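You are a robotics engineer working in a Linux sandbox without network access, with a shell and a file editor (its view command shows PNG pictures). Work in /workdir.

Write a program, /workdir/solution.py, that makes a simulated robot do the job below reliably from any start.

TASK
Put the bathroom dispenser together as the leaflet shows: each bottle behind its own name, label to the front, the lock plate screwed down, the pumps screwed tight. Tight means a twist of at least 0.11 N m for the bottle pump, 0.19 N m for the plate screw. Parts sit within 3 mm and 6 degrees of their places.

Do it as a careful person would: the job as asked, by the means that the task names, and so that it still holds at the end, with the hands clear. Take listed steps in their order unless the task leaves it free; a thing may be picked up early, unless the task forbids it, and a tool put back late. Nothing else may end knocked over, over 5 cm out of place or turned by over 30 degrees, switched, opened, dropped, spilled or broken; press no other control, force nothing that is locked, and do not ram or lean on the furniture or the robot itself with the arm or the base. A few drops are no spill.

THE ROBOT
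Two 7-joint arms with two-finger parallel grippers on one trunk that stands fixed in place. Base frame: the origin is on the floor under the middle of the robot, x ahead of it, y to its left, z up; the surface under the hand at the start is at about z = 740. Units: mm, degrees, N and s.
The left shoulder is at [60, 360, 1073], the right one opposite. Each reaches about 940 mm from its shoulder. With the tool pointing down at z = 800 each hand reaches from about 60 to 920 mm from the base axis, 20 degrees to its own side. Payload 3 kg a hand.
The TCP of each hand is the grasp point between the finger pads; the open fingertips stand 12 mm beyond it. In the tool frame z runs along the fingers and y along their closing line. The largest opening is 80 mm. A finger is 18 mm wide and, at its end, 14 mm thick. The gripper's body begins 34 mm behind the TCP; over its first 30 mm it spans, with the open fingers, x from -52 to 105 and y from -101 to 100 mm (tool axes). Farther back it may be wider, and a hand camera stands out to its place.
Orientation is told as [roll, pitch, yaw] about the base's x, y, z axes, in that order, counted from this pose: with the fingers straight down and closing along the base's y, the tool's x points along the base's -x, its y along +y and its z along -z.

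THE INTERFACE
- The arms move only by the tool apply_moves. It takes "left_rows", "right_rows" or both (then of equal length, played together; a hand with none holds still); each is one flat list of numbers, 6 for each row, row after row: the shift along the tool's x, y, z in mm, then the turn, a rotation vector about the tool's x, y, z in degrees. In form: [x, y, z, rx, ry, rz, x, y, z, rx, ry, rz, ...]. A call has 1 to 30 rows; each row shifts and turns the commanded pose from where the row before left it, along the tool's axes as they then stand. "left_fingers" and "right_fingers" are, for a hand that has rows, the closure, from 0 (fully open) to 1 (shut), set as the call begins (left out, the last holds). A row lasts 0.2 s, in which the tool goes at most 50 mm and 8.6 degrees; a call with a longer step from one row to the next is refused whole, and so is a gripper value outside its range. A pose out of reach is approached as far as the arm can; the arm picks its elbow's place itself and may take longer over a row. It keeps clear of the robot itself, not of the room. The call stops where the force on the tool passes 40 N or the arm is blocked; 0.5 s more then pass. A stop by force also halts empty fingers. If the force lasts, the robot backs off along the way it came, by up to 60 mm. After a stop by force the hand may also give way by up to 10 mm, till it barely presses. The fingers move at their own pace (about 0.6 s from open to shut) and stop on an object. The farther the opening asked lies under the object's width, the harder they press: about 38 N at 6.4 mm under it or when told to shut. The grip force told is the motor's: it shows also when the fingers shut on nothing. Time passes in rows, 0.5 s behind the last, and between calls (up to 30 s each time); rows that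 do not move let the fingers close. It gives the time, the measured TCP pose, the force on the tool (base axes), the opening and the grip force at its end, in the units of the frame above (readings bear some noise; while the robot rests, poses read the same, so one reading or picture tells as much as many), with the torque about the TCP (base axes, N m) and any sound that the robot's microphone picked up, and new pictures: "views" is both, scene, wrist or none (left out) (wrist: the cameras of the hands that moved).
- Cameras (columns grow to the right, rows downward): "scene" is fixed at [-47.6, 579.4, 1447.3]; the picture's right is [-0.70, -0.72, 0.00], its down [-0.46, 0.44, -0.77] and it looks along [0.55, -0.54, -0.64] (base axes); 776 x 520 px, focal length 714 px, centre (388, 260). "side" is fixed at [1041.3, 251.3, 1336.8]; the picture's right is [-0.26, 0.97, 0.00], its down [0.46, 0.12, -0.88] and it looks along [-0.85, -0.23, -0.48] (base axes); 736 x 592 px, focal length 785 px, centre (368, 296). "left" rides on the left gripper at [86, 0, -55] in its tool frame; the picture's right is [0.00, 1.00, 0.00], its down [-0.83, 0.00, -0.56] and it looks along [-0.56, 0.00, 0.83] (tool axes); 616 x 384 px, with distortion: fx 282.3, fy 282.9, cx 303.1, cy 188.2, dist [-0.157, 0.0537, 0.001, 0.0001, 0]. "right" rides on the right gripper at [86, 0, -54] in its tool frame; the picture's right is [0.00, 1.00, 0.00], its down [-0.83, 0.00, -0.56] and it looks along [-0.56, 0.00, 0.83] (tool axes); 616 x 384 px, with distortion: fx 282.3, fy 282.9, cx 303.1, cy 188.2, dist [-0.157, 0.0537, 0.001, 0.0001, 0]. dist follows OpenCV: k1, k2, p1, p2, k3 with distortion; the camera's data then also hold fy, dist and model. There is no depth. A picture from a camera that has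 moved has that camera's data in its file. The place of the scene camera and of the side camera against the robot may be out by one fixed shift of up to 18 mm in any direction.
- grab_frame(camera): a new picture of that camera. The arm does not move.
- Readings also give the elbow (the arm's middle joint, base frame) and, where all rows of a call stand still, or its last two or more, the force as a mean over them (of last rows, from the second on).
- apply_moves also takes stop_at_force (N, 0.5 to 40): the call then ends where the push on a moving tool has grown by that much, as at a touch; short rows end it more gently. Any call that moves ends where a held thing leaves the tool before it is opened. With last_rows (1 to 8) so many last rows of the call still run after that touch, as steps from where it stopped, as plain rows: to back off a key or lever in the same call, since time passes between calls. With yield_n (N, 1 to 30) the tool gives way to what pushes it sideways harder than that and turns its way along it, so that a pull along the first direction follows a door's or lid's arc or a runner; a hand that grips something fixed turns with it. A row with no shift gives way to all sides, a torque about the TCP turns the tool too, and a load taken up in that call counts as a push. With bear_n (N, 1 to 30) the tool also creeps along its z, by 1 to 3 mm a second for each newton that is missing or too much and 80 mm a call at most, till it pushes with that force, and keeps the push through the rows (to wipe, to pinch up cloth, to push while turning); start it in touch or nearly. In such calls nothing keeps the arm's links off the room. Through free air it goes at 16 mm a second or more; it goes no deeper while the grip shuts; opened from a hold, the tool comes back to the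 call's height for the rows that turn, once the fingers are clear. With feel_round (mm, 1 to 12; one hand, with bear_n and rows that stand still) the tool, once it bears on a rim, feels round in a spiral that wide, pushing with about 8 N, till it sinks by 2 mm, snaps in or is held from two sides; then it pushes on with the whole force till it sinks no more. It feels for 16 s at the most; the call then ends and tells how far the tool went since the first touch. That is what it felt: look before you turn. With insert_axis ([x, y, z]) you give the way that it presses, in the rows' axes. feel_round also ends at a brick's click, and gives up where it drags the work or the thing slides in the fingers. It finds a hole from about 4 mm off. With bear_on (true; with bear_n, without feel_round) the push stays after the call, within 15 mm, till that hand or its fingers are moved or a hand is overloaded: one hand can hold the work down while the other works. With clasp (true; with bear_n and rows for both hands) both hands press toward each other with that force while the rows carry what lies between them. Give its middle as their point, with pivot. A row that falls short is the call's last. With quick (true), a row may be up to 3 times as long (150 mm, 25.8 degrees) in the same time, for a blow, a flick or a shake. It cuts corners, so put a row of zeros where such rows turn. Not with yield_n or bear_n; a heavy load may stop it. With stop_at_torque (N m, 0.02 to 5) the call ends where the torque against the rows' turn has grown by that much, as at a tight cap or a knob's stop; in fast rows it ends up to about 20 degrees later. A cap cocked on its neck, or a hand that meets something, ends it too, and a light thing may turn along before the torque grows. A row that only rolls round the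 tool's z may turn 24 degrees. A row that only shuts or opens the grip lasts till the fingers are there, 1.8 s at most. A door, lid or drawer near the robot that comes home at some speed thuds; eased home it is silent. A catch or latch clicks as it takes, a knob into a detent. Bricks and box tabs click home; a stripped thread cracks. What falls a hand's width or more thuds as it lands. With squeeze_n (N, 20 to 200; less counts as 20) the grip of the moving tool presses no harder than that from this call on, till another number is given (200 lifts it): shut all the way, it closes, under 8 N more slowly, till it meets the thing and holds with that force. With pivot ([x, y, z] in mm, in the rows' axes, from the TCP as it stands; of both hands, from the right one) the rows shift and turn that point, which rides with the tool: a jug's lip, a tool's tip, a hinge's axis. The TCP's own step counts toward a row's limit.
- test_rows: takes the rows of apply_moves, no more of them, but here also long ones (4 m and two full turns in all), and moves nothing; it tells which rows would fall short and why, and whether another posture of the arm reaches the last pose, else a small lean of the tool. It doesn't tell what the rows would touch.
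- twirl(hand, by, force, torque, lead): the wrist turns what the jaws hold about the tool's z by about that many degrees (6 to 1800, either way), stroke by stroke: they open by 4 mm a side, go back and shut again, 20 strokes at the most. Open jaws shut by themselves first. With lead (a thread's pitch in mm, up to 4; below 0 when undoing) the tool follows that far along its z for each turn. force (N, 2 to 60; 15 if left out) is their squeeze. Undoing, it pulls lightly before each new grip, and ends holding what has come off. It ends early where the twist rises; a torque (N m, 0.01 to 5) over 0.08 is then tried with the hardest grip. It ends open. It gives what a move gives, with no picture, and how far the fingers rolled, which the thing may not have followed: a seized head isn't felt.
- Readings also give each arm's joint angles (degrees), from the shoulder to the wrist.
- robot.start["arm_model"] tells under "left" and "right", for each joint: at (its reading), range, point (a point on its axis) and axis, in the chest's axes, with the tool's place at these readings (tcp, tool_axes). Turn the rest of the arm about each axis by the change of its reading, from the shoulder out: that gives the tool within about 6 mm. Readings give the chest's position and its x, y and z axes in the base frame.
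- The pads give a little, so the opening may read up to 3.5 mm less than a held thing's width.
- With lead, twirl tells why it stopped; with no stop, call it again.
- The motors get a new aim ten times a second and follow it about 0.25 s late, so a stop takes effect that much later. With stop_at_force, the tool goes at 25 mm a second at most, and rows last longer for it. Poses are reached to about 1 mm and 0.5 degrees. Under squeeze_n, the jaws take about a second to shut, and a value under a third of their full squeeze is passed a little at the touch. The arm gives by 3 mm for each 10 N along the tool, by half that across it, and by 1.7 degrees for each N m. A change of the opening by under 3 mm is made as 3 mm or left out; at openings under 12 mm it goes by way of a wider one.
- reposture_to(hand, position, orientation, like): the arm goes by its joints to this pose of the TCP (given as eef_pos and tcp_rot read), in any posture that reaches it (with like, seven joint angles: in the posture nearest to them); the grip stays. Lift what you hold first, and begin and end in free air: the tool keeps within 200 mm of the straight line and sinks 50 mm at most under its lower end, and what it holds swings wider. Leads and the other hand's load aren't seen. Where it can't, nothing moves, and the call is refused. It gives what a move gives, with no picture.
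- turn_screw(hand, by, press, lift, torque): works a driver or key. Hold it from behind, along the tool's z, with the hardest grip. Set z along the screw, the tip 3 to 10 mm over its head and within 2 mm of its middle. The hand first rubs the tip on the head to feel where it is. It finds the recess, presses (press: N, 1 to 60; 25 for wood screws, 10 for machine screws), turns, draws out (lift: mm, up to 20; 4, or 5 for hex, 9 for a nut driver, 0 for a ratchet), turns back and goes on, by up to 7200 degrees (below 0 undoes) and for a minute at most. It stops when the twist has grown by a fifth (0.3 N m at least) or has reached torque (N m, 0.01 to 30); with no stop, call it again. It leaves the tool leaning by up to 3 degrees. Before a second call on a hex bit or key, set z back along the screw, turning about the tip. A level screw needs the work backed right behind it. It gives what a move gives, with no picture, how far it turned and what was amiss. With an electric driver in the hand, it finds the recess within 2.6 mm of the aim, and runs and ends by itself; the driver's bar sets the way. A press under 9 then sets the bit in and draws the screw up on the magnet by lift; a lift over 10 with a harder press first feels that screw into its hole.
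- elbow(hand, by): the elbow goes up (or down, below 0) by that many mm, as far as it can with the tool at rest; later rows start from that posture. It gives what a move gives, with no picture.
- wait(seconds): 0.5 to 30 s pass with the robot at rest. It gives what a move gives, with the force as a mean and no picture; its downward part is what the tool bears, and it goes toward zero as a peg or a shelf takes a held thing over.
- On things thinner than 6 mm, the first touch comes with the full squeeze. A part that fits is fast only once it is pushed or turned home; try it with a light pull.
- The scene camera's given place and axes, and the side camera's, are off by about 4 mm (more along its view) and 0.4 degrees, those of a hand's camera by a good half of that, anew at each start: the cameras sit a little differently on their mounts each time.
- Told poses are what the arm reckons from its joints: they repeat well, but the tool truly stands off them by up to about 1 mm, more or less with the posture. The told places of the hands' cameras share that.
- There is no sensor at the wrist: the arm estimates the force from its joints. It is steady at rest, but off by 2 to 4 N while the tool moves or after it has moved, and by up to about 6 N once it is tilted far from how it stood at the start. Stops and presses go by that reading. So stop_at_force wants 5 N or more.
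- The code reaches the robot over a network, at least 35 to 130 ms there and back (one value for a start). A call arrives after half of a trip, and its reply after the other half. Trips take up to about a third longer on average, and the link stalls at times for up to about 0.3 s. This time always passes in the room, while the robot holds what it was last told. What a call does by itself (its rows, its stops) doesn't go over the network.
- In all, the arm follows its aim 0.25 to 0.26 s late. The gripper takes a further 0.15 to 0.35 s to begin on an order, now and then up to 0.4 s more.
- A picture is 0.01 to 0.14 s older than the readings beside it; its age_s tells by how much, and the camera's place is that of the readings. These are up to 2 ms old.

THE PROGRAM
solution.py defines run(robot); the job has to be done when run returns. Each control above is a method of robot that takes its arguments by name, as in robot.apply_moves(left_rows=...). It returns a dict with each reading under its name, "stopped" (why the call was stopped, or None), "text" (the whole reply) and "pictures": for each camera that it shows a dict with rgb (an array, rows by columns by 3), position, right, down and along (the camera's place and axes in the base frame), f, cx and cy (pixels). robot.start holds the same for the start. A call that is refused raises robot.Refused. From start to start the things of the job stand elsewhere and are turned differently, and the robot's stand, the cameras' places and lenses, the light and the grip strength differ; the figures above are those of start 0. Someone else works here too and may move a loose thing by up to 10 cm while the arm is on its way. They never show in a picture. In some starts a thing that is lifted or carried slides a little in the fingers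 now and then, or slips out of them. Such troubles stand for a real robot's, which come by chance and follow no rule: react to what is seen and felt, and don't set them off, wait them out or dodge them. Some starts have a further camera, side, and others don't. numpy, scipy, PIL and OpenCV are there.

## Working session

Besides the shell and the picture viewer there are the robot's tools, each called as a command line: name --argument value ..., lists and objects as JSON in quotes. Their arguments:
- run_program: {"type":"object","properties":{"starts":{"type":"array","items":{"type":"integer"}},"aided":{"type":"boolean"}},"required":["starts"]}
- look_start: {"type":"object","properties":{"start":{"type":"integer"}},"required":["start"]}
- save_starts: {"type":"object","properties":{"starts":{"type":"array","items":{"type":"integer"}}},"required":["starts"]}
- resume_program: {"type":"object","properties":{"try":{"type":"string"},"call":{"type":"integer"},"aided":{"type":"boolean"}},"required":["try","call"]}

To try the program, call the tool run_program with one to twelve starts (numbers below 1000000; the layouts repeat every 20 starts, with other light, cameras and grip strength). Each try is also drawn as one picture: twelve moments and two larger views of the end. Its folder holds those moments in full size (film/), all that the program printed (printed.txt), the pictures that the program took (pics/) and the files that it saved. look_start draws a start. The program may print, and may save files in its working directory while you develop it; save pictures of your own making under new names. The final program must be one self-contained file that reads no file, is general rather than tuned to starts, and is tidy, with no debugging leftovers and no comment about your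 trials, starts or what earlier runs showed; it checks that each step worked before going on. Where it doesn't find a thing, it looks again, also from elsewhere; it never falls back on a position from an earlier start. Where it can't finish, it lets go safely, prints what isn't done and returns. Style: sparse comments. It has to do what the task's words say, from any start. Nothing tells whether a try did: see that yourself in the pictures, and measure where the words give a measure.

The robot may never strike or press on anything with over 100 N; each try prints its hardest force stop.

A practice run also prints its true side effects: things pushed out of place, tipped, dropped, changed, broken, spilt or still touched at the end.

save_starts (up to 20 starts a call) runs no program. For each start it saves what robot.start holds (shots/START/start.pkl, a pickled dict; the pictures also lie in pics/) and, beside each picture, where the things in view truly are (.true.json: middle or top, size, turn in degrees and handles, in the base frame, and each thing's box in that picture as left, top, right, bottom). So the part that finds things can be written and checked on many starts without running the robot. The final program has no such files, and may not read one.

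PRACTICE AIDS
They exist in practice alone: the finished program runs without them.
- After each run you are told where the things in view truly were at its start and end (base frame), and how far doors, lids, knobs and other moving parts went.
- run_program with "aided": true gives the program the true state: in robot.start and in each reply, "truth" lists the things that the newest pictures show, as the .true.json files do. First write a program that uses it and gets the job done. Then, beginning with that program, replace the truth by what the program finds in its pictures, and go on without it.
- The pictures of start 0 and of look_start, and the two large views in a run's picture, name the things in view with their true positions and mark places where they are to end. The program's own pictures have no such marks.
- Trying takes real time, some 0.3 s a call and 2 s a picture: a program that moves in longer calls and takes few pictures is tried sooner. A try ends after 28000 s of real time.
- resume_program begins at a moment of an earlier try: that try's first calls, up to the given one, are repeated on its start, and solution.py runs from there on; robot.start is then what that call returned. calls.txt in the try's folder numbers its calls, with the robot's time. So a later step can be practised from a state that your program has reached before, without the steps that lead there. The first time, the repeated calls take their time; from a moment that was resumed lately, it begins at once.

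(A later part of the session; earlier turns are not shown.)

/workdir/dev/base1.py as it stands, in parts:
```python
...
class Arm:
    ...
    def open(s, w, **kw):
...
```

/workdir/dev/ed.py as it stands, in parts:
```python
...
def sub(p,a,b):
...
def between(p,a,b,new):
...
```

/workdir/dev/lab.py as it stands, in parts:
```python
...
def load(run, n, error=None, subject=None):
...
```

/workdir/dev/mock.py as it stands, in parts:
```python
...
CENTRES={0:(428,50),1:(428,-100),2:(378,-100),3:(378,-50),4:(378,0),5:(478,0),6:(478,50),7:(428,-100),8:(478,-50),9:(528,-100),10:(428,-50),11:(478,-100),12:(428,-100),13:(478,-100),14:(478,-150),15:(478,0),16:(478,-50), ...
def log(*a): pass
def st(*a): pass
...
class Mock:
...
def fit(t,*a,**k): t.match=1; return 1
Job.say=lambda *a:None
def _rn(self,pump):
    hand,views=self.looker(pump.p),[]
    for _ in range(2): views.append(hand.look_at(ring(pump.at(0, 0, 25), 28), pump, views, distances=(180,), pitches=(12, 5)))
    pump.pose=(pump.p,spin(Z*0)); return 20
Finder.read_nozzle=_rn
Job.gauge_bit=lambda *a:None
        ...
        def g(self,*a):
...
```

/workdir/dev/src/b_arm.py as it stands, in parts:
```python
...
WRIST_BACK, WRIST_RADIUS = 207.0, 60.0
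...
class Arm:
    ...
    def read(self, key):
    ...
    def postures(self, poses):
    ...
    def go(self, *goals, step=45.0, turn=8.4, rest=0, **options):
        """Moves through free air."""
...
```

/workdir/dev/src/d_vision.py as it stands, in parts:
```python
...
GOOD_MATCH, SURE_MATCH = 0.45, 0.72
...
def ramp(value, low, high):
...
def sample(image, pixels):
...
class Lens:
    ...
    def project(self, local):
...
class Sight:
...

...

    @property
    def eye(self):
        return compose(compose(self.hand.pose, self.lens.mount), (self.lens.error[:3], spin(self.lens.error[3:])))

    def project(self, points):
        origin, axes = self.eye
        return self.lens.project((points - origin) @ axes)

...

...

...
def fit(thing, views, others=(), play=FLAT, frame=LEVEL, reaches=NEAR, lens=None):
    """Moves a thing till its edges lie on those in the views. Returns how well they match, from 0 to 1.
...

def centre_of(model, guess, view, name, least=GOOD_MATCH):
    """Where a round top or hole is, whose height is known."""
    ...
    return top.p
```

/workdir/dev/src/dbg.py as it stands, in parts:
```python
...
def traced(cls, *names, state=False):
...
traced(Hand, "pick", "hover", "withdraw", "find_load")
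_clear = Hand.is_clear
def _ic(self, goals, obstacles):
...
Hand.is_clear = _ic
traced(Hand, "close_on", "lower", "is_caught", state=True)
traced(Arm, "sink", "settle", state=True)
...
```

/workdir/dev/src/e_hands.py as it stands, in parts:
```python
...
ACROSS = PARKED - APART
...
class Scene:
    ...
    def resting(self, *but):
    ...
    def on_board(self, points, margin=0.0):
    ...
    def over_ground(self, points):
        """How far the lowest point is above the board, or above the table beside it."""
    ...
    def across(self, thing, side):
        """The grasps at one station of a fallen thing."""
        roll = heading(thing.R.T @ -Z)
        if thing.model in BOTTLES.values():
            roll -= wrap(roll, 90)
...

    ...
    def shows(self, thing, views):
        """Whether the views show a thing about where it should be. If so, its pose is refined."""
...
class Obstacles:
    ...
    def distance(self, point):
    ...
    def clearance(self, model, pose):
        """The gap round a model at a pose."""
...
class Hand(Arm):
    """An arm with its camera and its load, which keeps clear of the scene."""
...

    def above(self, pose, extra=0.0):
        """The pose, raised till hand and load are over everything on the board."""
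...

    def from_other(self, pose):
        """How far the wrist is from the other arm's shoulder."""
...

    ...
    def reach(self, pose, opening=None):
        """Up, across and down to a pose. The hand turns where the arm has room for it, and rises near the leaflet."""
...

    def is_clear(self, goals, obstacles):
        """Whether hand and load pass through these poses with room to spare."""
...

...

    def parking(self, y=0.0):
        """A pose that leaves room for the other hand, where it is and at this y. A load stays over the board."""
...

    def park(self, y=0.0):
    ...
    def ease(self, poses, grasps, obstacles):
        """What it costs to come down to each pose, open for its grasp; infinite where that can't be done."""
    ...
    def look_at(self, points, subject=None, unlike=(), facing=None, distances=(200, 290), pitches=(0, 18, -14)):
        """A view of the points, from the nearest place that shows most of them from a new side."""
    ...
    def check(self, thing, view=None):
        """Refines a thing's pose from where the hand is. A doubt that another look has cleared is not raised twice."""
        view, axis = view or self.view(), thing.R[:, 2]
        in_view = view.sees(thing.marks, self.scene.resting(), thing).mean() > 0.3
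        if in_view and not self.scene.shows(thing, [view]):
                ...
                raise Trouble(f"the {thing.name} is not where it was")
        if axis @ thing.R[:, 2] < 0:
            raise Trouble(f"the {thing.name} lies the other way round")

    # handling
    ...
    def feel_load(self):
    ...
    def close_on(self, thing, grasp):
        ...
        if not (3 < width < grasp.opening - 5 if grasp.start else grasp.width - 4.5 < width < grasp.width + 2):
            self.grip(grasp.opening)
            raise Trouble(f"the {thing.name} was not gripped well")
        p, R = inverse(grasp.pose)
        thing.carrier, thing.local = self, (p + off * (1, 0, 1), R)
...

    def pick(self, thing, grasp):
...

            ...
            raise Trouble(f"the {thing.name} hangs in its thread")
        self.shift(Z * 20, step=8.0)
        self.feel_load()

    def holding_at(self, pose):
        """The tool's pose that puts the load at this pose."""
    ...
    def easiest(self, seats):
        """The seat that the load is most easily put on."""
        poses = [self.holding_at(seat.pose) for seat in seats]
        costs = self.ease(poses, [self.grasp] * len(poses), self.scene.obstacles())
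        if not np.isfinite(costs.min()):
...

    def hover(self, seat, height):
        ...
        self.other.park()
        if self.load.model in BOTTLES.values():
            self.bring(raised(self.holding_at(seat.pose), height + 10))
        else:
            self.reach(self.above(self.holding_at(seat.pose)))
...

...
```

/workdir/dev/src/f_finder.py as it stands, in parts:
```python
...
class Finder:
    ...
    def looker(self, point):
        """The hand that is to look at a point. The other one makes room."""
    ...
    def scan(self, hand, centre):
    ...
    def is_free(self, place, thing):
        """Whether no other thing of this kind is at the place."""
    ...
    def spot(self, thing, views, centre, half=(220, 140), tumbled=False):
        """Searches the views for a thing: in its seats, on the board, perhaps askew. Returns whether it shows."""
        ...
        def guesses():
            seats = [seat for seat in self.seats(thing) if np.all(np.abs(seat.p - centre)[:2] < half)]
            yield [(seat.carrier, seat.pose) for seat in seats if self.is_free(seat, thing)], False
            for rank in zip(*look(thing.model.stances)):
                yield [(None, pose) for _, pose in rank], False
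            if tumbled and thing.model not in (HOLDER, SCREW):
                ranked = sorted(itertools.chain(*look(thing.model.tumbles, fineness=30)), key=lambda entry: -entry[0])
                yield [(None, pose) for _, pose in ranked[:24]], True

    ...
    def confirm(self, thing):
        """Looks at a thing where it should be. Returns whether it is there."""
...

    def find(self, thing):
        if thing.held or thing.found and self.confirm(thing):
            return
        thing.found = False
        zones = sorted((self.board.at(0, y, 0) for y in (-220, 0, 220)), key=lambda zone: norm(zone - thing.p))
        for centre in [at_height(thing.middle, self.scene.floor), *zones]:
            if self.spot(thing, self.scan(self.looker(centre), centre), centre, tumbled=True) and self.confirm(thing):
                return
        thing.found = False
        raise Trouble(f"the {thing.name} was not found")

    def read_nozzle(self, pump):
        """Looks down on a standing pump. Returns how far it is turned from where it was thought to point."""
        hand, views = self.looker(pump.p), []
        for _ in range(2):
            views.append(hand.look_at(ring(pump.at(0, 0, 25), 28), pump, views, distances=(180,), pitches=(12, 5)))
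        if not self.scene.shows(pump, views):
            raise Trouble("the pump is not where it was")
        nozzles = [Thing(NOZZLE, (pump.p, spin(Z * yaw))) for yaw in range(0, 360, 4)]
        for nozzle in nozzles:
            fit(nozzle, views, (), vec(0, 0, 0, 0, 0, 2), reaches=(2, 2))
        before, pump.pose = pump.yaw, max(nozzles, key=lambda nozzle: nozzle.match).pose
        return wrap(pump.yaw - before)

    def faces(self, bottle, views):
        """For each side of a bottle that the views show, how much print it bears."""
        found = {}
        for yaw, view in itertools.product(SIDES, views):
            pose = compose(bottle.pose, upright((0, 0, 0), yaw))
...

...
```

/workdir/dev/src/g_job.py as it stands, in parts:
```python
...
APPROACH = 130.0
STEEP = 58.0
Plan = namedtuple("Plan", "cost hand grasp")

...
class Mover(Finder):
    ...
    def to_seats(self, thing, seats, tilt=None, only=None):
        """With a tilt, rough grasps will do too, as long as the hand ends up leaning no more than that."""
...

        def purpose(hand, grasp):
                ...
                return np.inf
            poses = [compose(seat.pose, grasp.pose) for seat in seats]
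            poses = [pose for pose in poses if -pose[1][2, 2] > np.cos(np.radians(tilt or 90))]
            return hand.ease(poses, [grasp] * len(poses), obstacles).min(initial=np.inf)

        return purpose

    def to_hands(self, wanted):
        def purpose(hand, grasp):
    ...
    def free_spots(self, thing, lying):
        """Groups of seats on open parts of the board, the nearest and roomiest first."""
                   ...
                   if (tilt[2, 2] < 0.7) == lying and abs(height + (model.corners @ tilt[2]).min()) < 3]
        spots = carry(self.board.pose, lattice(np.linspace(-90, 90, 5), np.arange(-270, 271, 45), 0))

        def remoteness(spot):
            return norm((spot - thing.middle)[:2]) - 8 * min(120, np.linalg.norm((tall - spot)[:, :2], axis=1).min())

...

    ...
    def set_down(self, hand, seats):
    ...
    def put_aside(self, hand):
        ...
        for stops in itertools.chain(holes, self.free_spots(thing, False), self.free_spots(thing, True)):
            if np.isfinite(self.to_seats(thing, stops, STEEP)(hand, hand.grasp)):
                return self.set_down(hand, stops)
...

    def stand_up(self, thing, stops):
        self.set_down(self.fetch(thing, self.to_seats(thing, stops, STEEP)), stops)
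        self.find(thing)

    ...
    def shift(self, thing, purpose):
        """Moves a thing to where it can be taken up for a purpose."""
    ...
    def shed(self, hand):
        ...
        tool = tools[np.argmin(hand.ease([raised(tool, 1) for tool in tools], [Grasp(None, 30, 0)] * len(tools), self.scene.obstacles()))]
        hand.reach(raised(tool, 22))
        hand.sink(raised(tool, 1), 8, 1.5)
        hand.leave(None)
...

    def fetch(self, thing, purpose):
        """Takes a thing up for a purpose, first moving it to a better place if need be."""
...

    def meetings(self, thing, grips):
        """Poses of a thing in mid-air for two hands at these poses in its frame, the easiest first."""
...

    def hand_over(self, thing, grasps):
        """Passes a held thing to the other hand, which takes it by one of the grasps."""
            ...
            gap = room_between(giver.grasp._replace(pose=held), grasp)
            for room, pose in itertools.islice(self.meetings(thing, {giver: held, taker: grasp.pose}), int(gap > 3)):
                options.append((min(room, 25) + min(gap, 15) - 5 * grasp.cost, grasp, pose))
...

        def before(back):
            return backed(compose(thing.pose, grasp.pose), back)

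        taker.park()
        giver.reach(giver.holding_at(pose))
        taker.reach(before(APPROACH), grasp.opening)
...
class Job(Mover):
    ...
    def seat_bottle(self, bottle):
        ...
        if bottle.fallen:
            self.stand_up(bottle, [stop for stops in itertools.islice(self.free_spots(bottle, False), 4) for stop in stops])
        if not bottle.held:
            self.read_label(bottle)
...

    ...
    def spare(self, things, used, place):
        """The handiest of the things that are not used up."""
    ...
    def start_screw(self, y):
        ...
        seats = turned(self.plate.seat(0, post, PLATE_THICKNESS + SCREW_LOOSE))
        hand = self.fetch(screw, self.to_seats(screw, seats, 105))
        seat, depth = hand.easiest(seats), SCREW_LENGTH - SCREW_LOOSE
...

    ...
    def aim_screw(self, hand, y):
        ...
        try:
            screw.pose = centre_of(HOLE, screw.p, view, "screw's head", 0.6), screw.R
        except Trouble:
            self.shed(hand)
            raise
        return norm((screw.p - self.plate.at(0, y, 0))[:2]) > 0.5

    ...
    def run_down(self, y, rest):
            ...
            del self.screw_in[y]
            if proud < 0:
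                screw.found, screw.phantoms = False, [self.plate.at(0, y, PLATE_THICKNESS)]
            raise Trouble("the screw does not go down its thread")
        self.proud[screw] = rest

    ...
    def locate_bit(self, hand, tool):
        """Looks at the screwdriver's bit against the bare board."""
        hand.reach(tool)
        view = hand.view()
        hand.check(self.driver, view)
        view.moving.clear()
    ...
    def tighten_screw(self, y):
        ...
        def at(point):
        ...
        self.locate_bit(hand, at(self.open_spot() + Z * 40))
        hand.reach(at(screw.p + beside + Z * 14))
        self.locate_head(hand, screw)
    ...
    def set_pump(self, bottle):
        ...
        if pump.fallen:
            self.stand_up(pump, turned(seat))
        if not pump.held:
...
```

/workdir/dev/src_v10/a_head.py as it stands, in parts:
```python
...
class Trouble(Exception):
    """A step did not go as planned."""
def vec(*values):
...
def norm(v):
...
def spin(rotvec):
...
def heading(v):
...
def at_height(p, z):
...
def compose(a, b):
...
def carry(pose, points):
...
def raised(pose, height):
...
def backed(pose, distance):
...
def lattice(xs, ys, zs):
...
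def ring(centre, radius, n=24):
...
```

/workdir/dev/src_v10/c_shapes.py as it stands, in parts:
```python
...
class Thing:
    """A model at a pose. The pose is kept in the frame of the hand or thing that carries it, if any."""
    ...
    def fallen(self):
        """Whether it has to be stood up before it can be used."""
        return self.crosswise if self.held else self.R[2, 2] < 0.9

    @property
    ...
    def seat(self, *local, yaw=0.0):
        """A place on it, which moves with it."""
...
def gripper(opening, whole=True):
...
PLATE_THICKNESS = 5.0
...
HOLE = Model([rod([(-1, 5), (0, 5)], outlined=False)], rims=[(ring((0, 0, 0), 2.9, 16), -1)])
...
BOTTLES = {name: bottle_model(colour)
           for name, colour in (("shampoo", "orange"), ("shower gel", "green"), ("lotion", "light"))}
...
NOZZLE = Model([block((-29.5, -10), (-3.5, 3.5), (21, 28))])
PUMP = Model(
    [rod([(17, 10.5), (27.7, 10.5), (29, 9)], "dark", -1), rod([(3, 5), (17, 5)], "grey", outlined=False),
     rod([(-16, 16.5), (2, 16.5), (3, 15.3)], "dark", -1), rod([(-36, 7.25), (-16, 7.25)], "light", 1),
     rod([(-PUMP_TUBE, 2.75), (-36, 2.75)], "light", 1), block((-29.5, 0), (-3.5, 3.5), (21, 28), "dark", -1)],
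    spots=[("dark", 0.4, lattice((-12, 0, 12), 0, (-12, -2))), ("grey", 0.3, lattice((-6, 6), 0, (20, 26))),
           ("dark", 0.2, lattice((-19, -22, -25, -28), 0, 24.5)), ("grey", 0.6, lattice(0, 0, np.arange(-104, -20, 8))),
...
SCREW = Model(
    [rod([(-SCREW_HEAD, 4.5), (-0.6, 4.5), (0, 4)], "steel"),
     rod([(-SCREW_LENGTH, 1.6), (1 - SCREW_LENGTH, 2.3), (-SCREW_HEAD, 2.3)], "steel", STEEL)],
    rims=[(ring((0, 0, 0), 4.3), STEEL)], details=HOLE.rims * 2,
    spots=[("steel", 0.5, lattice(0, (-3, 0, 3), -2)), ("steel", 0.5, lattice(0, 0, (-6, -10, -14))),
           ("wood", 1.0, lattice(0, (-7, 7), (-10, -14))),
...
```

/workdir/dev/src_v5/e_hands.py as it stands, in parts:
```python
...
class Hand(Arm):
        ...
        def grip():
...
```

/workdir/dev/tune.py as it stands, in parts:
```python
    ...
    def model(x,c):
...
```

View /workdir/viz/m1.png

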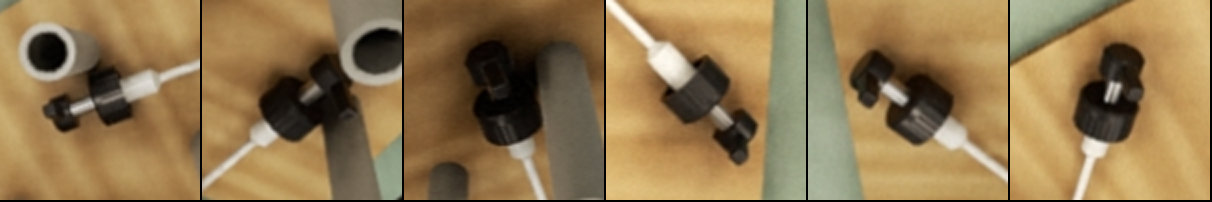

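```bash
cd /workdir; cat > /tmp/p4.py <<'EOF'
exec(open('/workdir/dev/ed.py').read())
# pumps' roll
between('f_finder.py','    def find(self, thing):','    def faces(self','''    def find(self, thing):
        if not (thing.held or thing.found and self.confirm(thing) or self.look_for(thing)):
            thing.found = False
            raise Trouble(f"the {thing.name} was not found")
        if thing in self.pumps and thing.fallen and not thing.held:
            self.read_nozzle(thing)

    def look_for(self, thing):
        thing.found = False
        zones = sorted((self.board.at(0, y, 0) for y in (-220, 0, 220)), key=lambda zone: norm(zone - thing.p))
        return any(self.spot(thing, self.scan(self.looker(centre), centre), centre, tumbled=True) and self.confirm(thing)
                   for centre in [at_height(thing.middle, self.scene.floor), *zones])

    def read_nozzle(self, pump):
        """Finds where a pump's nozzle points. Returns how far that is turned from where it was thought to."""
        hand, views, before = self.looker(pump.p), [], pump.R
        for pitches in [(0, -14)] * 3 if pump.fallen else [(12, 5)] * 2:
            views.append(hand.look_at(ring(pump.at(0, 0, 25), 28), pump, views, distances=(180,), pitches=pitches))
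        if not self.scene.shows(pump, views):
            raise Trouble("the pump is not where it was")
        nozzles = [Thing(NOZZLE, (pump.p, pump.R @ spin(Z * turn))) for turn in range(0, 360, 4)]
        nozzles = [nozzle for nozzle in nozzles if self.scene.over_ground(nozzle.corners) > -2] or nozzles[:1]
        for nozzle in nozzles:
            fit(nozzle, views, self.scene.resting(pump) * pump.fallen, vec(0, 0, 0, 0, 0, 2), pump.R, (2, 2))
        pump.pose = max(nozzles, key=lambda nozzle: nozzle.match).pose
        return heading(before.T @ pump.R[:, 0])

''')
sub('c_shapes.py','''        return self.crosswise if self.held else self.R[2, 2] < 0.9
''','''        return self.crosswise if self.held else bool(self.R[2, 2] < 0.9)
''')
sub('c_shapes.py','''    @property
    def lies(self):''','''    @property
    def roll(self):
        """The way down, as an angle about its own axis."""
        return heading(self.R.T @ -Z)

    @property
    def lies(self):''')
sub('e_hands.py','''        roll = heading(thing.R.T @ -Z)
''','''        roll = thing.roll
''')
sub('g_job.py','''        spots = carry(self.board.pose, lattice(np.linspace(-90, 90, 5), np.arange(-270, 271, 45), 0))

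        def remoteness''','''        if model is PUMP and lying and not thing.held:
            stances = [(spin(Y * 90) @ spin(Z * -thing.roll), stances[0][1])]
        spots = carry(self.board.pose, lattice(np.linspace(-90, 90, 5), np.arange(-270, 271, 45), 0))

        def remoteness''')
between('g_job.py','''            poses = [compose(seat.pose, grasp.pose) for seat in seats]
''','''        return purpose

    def to_hands''','''            poses = [hand.tool_for(seat.pose, grasp) for seat in seats]
            poses = [pose for pose in poses if -pose[1][2, 2] > np.cos(np.radians(tilt or 90))]
            awkward = [4 * ramp(R[2, 2], -0.5, 0) for _, R in poses]
            return (hand.ease(poses, [grasp] * len(poses), obstacles) + awkward).min(initial=np.inf)

''')
sub('g_job.py','hand.tool_for(seat.pose, grasp)','raised(compose(seat.pose, grasp.pose), 4 * grasp.rough)')
sub('e_hands.py','''        poses = [self.holding_at(seat.pose) for seat in seats]
        costs = self.ease(poses''','''        poses = [raised(self.holding_at(seat.pose), 4 * self.grasp.rough) for seat in seats]
        costs = self.ease(poses''')
sub('g_job.py','STEEP = 58.0\n','STEEP, FLAT_HAND = 58.0, 105.0\n')
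sub('g_job.py','self.to_seats(screw, seats, 105)','self.to_seats(screw, seats, FLAT_HAND)')
sub('g_job.py','''    def stand_up(self, thing, stops):
        self.set_down(self.fetch(thing, self.to_seats(thing, stops, STEEP)), stops)''','''    def stand_up(self, thing, stops, tilt):
        self.set_down(self.fetch(thing, self.to_seats(thing, stops, tilt)), stops)''')
sub('g_job.py','''            self.stand_up(bottle, [stop for stops in itertools.islice(self.free_spots(bottle, False), 4) for stop in stops])
''','''            self.stand_up(bottle, sum(itertools.islice(self.free_spots(bottle, False), 4), []), STEEP)
''')
sub('g_job.py','self.stand_up(pump, turned(seat))','self.stand_up(pump, turned(seat), FLAT_HAND)')
sub('g_job.py','''            if np.isfinite(self.to_seats(thing, stops, STEEP)(hand, hand.grasp)):''','''            if np.isfinite(self.to_seats(thing, stops, FLAT_HAND if stops[0].carrier else STEEP)(hand, hand.grasp)):''')

# low ways
between('e_hands.py','    def above(self, pose, extra=0.0):','    def from_other','''    def height(self, tool):
        """How far hand and load are above the board."""
        return min(part.corners[:, 2].min() for part in self.parts(tool)) - self.scene.floor

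    def above(self, pose, extra=0.0):
        """The pose, raised till hand and load are over everything on the board."""
        return raised(pose, max(0, self.scene.ceiling + extra - self.scene.floor - self.height(pose)))

''')
between('e_hands.py','    def is_clear(self, goals, obstacles):','    def parking','''    def is_clear(self, start, goal, obstacles):
        """Whether hand and load pass from one pose to the other with room to spare."""
        way = self.way([start, goal], 20, 12)[::-1]
        if not all(self.height(tool) > 10 and self.from_other(tool) > 235
                   and all(obstacles.clearance(part.model, part.pose) > 11 for part in self.parts(tool)) for tool in way):
            return False
        _, room, knuckles = self.postures(way)
        return room.min() > 3 and min(map(obstacles.distance, knuckles)) > WRIST_RADIUS

    def low_ways(self, pose):
        """Ways to a pose that begin low down and rise on the way; first those from which the load would fall least."""
        scene, ends = self.scene, (self.aim, pose)
        heights, top = [self.height(end) for end in ends], scene.ceiling - scene.floor
        corners = np.vstack([ring(pose[0], radius, 12) for radius in (70, 120, 180)])
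        corners = [self.aim[0], pose[0], *corners[scene.on_board(corners, -50)]]
        ways = []
        for low, corner, turned in itertools.product((14, 30, 48, 66, 95, 125), corners, (0, 1)):
            for high in {max(top, heights[1]), max(low, heights[1], top * (heights[1] > 100))}:
                stops = (self.aim[0], 0, max(low, heights[0])), (corner, turned, low), (corner, 1, high), (pose[0], 1, high)
                way = [(at_height(p, ends[end][0][2] + level - heights[end]), ends[end][1]) for p, end, level in stops]
                levels = [heights[0], *(level for _, _, level in stops), heights[1]]
                lengths = [norm(b[0] - a[0]) for a, b in itertools.pairwise([self.aim, *way, pose])]
                ways.append((np.convolve(levels, (1, 1), "valid") @ lengths + 60 * sum(lengths), way))
        return [way for _, way in sorted(ways, key=lambda entry: entry[0])]

    def bring(self, pose):
        """Like `reach`, but round things rather than over them."""
        if -self.side * pose[0][1] > ACROSS:
            self.other.park(pose[0][1])
        obstacles, known = self.scene.obstacles(), {}

        def clear(start, goal):
            key = np.round(np.vstack([*start, *goal]), 2).tobytes()
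            if key not in known:
                known[key] = self.is_clear(start, goal, obstacles)
            return known[key]

        for way in self.low_ways(pose):
            if clear(way[0], way[0]) and all(clear(*leg) for leg in itertools.pairwise(way)):
                log("  low way", *[g[0] for g in way], len(known))
                self.go(*way, pose, step=22.0)
                return self.feel_load()
        self.reach(pose)

''')
between('e_hands.py','''        if self.load.model in BOTTLES.values():
            self.bring(''','''        for _ in range(2):
            view = self.view()
            self.check(self.load, view)''','''        self.bring(raised(self.holding_at(seat.pose), height + 10))
''')
sub('e_hands.py','self.shift(Z * 20, step=8.0)\n        self.feel_load()','self.shift(Z * 14, step=7.0)\n        self.feel_load()')
between('dbg.py','_clear = Hand.is_clear','traced(Hand, "close_on"','')
between('g_job.py','    def meetings(self, thing, grips):','    def hand_over','''    def meeting(self, thing, grips):
        """The cost and the pose of the best place over the board for two hands to hold a thing by these grips."""
        scene, obstacles = self.scene, self.scene.obstacles(thing)
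        axes = [grips[hand][1][:, 2] for hand in self.hands]
        middle = np.mean([grips[hand][0] for hand in self.hands], axis=0)
        level = Rotation.align_vectors([(0, 1, -1), (0, -1, -1)], axes)[0].as_matrix()
        poses, costs = [], []
        for x, y, yaw, lean in itertools.product((-75, -45, 0), (-60, 0, 60), (0, 25, -25), (0, 15, -15)):
            R = spin(Z * yaw) @ spin(X * lean) @ level
            p = vec(self.board.p[0] + x, y, 0) - R @ middle
            parts = [Thing(thing.model, (p, R))] + [Thing(gripper(60), compose((p, R), grip)) for grip in grips.values()]
            lowest = min(part.corners[:, 2].min() for part in parts)
            for height in (25, 70, 120, scene.ceiling - scene.floor + 10):
                poses.append((p + Z * (scene.floor + height - lowest), R))
                costs.append((carry(poses[-1], thing.model.middle)[2] - scene.floor) / 10 + 3 * (x < -60))
        tools = [[backed(compose(pose, grips[hand]), back) for pose in poses] for hand in self.hands for back in (0, APPROACH)]
        _, rooms, knuckles = zip(*(self.hands[i // 2].postures(row) for i, row in enumerate(tools)))
        costs = np.where(np.min(rooms, axis=0) > 5, costs - np.min(rooms, axis=0).clip(0, 25), np.inf)
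        for i in np.argsort(costs)[:np.isfinite(costs).sum()]:
            if (obstacles.clearance(thing.model, poses[i]) > 12
                    and all(obstacles.clearance(gripper(60), row[i]) > 20 for row in tools)
                    and all(obstacles.distance(row[i]) > WRIST_RADIUS + 20 for row in knuckles)):
                return costs[i], poses[i]
        return np.inf, None

''')
between('g_job.py','''            for room, pose in itertools.islice(self.meetings''','''
        def before(back):''','''            cost, pose = self.meeting(thing, {giver: held, taker: grasp.pose}) if gap > 3 else (np.inf, None)
            options.append((cost - min(gap, 15) + 5 * grasp.cost, grasp, pose))
        _, grasp, pose = min(options, key=lambda option: option[0])
        if not pose:
            raise Trouble(f"the {thing.name} can't be passed to the {taker.name} hand")
''')
sub('g_job.py','giver.reach(giver.holding_at(pose))','giver.bring(giver.holding_at(pose))')
sub('g_job.py','''        hand.reach(tool)
        view = hand.view()
        hand.check(self.driver, view)''','''        hand.bring(tool)
        view = hand.view()
        hand.check(self.driver, view)''')
sub('g_job.py','hand.reach(at(screw.p + beside + Z * 14))','hand.bring(at(screw.p + beside + Z * 14))')
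sub('g_job.py','        hand.reach(raised(tool, 22))\n','        hand.bring(raised(tool, 22))\n')

# screws
sub('e_hands.py','''        view, axis = view or self.view(), thing.R[:, 2]
''','''        view, (p, R), match = view or self.view(), thing.pose, thing.match
''')
sub('e_hands.py','''        if axis @ thing.R[:, 2] < 0:
            raise Trouble(f"the {thing.name} lies the other way round")
''','''        if not thing.held and thing.match < min(SURE_MATCH, match - 0.2) and norm(thing.p - p) < 5:
            thing.match, thing.pose = match, (p, R)
        if R[:, 2] @ thing.R[:, 2] < 0:
            raise Trouble(f"the {thing.name} lies the other way round")
''')
sub('e_hands.py','''            self.grip(grasp.opening)
            raise Trouble(f"the {thing.name} was not gripped well")''','''            self.grip(grasp.opening)
            thing.found = thing.held or thing.model is not SCREW
            raise Trouble(f"the {thing.name} was not gripped well")''')
sub('g_job.py','''            if proud < 0:
                screw.found, screw.phantoms = False, [self.plate.at(0, y, PLATE_THICKNESS)]
''','''            screw.found, screw.phantoms = False, [self.plate.at(0, y, PLATE_THICKNESS)] * bool(proud < 0)
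''')
sub('g_job.py','''            screw.pose = centre_of(HOLE, screw.p, view, "screw's head", 0.6), screw.R
''','''            screw.pose = centre_of(HOLE, screw.p, view, "screw's head", 0.6), screw.R
            if screw.crosswise and abs(shank_offset(screw, view)) > 1.3:
                raise Trouble("the screw sits askew in the fingers")
''')
sub('d_vision.py','''def centre_of(model''','''def shank_offset(screw, view):
    """How far to one side the shank of a screw in the fingers shows against the bright plate."""
    across = np.linspace(-3.4, 3.4, 18)
    points = carry(screw.pose, lattice(0, 0, range(-15, -10)))[:, None] + across[:, None] * view.hand.R[:, 1]
    shade = sample(view.shade, view.project(points)).mean(0)
    return np.average(across, weights=ramp(shade.max() - shade, 0.15, 0.6) + 1e-3)


def centre_of(model''')
sub('f_finder.py','''            yield [(seat.carrier, seat.pose) for seat in seats if self.is_free(seat, thing)], False
''','''            yield [(seat.carrier, seat.pose) for seat in seats if self.is_free(seat, thing)], False
            if thing in self.screws and self.plate.carrier is self.holder:
                tilt, height, _ = SCREW.stances[1]
                places = carry(self.plate.pose, lattice((-13, 0, 13), np.linspace(-128, 128, 17), PLATE_THICKNESS + height))
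                yield [(None, (place - tilt @ SCREW.middle * (1, 1, 0), tilt)) for place in places], False
''')
EOF
python3 /tmp/p4.py; python3 --version; dev/mk.sh dev/src/dbg.py dev/e14.py; sed -i 's/^def log(\*a): pass/def log(*a):\n    if os.environ.get("L") and "low way" in a[0]: print(CUR["step"],*[np.round(x) if not isinstance(x,str) else "" for x in a])/' dev/mock.py; sed -i 's/^Job.say=lambda/shank_offset=lambda *a:0\nJob.say=lambda/' dev/mock.py; (L=1 python3 dev/mock.py 2 > /tmp/m1.txt 2>&1 &) ; L=1 timeout 570 python3 dev/mock.py 10 > /tmp/m2.txt 2>&1; sleep 8; cat /tmp/m1.txt /tmp/m2.txt | cut -c1-200
```

```text
Python 3.13.15
2679 solution.py
seat_bottle  [355.  97. 884.] [ 393. -170.  884.] [ 393. -170.  920.] [ 463. -170.  920.] 45
seat_bottle  [303. 200. 884.] [393. -30. 884.] [393. -30. 920.] [463. -30. 920.] 43
seat_bottle  [434. 210. 884.] [ 343. -100.  884.] [ 343. -100.  920.] [ 463. -100.  920.] 126
lay_plate  [ 420. -350.  930.] [307. -10. 887.] [307. -10. 930.] [ 463. -100.  930.] 242
start_screw  [278. -15. 823.] [ 359. -162.  823.] [ 359. -162.  943.] [ 463. -222.  943.] 58
start_screw  [278.  45. 870.] [393.  22. 870.] [393.  22. 943.] [463.  22. 943.] 48
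hand_over  [ 278. -150.  796.] [317.  47. 868.] [317.  47. 868.] [378.  82. 868.] 34
tighten_screw  [378.  38. 917.] [348. -30. 958.] [348. -30. 968.] [ 348. -100.  968.] 11
tighten_screw  [ 348. -100.  968.] [ 407. -177.  958.] [ 407. -177. 1096.] [ 467. -212. 1096.] 17
tighten_screw  [ 463. -222. 1098.] [ 348. -100.  976.] [ 348. -100.  976.] [ 348. -100.  976.] 26
tighten_screw  [ 348. -100.  968.] [403. -24. 958.] [ 403.  -24. 1096.] [ 463.   11. 1096.] 17
hand_over  [ 463.   22. 1098.] [378.  38. 917.] [378.  38. 917.] [378.  38. 917.] 14
return_driver  [378.  82. 904.] [ 278. -150.  832.] [ 278. -150.  832.] [ 278. -150.  832.] 83
set_pump  [ 438. -325.  983.] [ 463. -290.  983.] [ 463. -290. 1026.] [ 463. -170. 1026.] 15
set_pump  [ 308. -305.  983.] [ 402. -135.  983.] [ 402. -135. 1058.] [ 463. -100. 1058.] 13
set_pump  [ 348. -395.  983.] [402. -65. 983.] [ 402.  -65. 1058.] [ 463.  -30. 1058.] 15
L2 (378, -100) 32s lotion:r0.4 shampo:r0.7 lock p:r0.0 shower:l1.6 screw:r2.9 screw:l3.1 screwd:l1.1 pump:r0.4 pump:l2.9 pump:r4.2
     start_screw: right load hits stands -0; start_screw: left load hits stands -0; hand_over: hands near 13; set_pump: right load hits stands -6; set_pump: left load hits stands -6
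src:234: UserWarning: Gimbal lock detected. Setting third angle to zero since it is not possible to uniquely determine all angles.
seat_bottle  [400. 158. 884.] [ 443. -120.  884.] [ 443. -120.  920.] [ 513. -120.  920.] 45
seat_bottle  [366. 266. 884.] [443.  20. 884.] [443.  20. 920.] [513.  20. 920.] 48
seat_bottle  [498. 240. 884.] [393. -50. 884.] [393. -50. 920.] [513. -50. 920.] 130
lay_plate  [ 420. -300.  930.] [409.  10. 887.] [409.  10. 930.] [513. -50. 930.] 198
start_screw  [340. 136. 794.] [444. 107. 842.] [444. 107. 980.] [504.  72. 980.] 12
start_screw  [397. 154. 830.] [444. 107. 878.] [444. 107. 980.] [504.  72. 980.] 11
hand_over  [ 328. -100.  796.] [383.  82. 868.] [383.  82. 868.] [383.  82. 868.] 11
tighten_screw  [383.  38. 917.] [398. -50. 917.] [398. -50. 968.] [398. -50. 968.] 12
tighten_screw  [398. -50. 968.] [ 456. -127.  958.] [ 456. -127. 1096.] [ 517. -162. 1096.] 17
tighten_screw  [ 513. -172. 1098.] [398. -50. 976.] [398. -50. 976.] [398. -50. 976.] 26
tighten_screw  [398. -50. 968.] [453.  26. 958.] [ 453.   26. 1096.] [ 513.   61. 1096.] 17
hand_over  [ 513.   72. 1098.] [383.  38. 958.] [383.  38. 917.] [383.  38. 917.] 14
return_driver  [383.  82. 868.] [ 328. -100.  796.] [ 328. -100.  796.] [ 328. -100.  796.] 9
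set_pump  [ 488. -275.  983.] [ 513. -240.  983.] [ 513. -240. 1026.] [ 513. -120. 1026.] 15
set_pump  [ 358. -255.  983.] [452. -85. 983.] [ 452.  -85. 1058.] [ 513.  -50. 1058.] 13
set_pump  [ 398. -345.  983.] [452. -15. 983.] [ 452.  -15. 1058.] [ 513.   20. 1058.] 15
L10 (428, -50) 36s lotion:l0.6 shampo:r1.1 lock p:r0.0 shower:l0.2 screw:r7.9 screw:r0.9 screw:l5.3 screwd:l0.9 pump:r0.0 pump:l1.1 pump:r1.2
     start_screw: right load hits lock plate -2; start_screw: left hand hits stands -1; hand_over: hands near 13; set_pump: right load hits stands -6; set_pump: left load hits stands -6
```

```bash
cd /workdir; ls; wc -l dev/src/*.py; cat dev/mk.sh; cat dev/e14.py; cat dev/res.sh; cat dev/sum.sh; cat dev/lg.sh
```

```text
__pycache__
dev
pics
runs
shots
solution.py
start0
viz
   108 dev/src/a_head.py
   197 dev/src/b_arm.py
   357 dev/src/c_shapes.py
   352 dev/src/d_vision.py
   140 dev/src/dbg.py
   531 dev/src/e_hands.py
   243 dev/src/f_finder.py
   743 dev/src/g_job.py
  2671 total
#!/bin/bash
# builds solution.py: sources, then the given extra files
cd /workdir; cat dev/src/[a-z]_*.py "$@" > solution.py; python3 -m py_compile solution.py && wc -l solution.py
def run(robot):
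    job = make_job(robot)
    try:
        job.assemble()
    except Exception:
        log(traceback.format_exc()); _print(traceback.format_exc()[-200:])
    left = [name for name, _ in job.pending()]
    if left: print("Not done:", left[0], len(left)); job.give_up()
#!/bin/bash
# res.sh RUN CALL [extra.py]: builds solution.py to resume from a checkpoint
cd /workdir; echo "STATE = '$(base64 -w0 runs/$1/state$(printf %03d $2).pkl)'" > /tmp/state.py; dev/mk.sh dev/src/dbg.py /tmp/state.py ${3:-dev/e14.py}
#!/bin/bash
# sum.sh RUN: short account of each start's log
for d in /workdir/runs/$1*; do echo "--- $(basename $d)"; grep -E "PRINT|INJECT|heard: (thud|cra)|Error|passed|blocked| # (shift|stand_up|put_aside)" $d/log.txt | cut -c1-${W:-125} | head -${N:-14}; done
#!/bin/bash
# lg.sh RUN T0 T1: the log between two times, trimmed
awk "\$1>=$2 && \$1<=$3" /workdir/runs/$1/log.txt | grep -v "# find \|# fetch\|# start_screw\|# withdraw\|plan screw\|>> stopped in row.*as was asked${X:+\|$X}" | sed 's/ q \[.*//; s/; the commanded.*//; s/  */ /g' | cut -c1-${W:-150}
```

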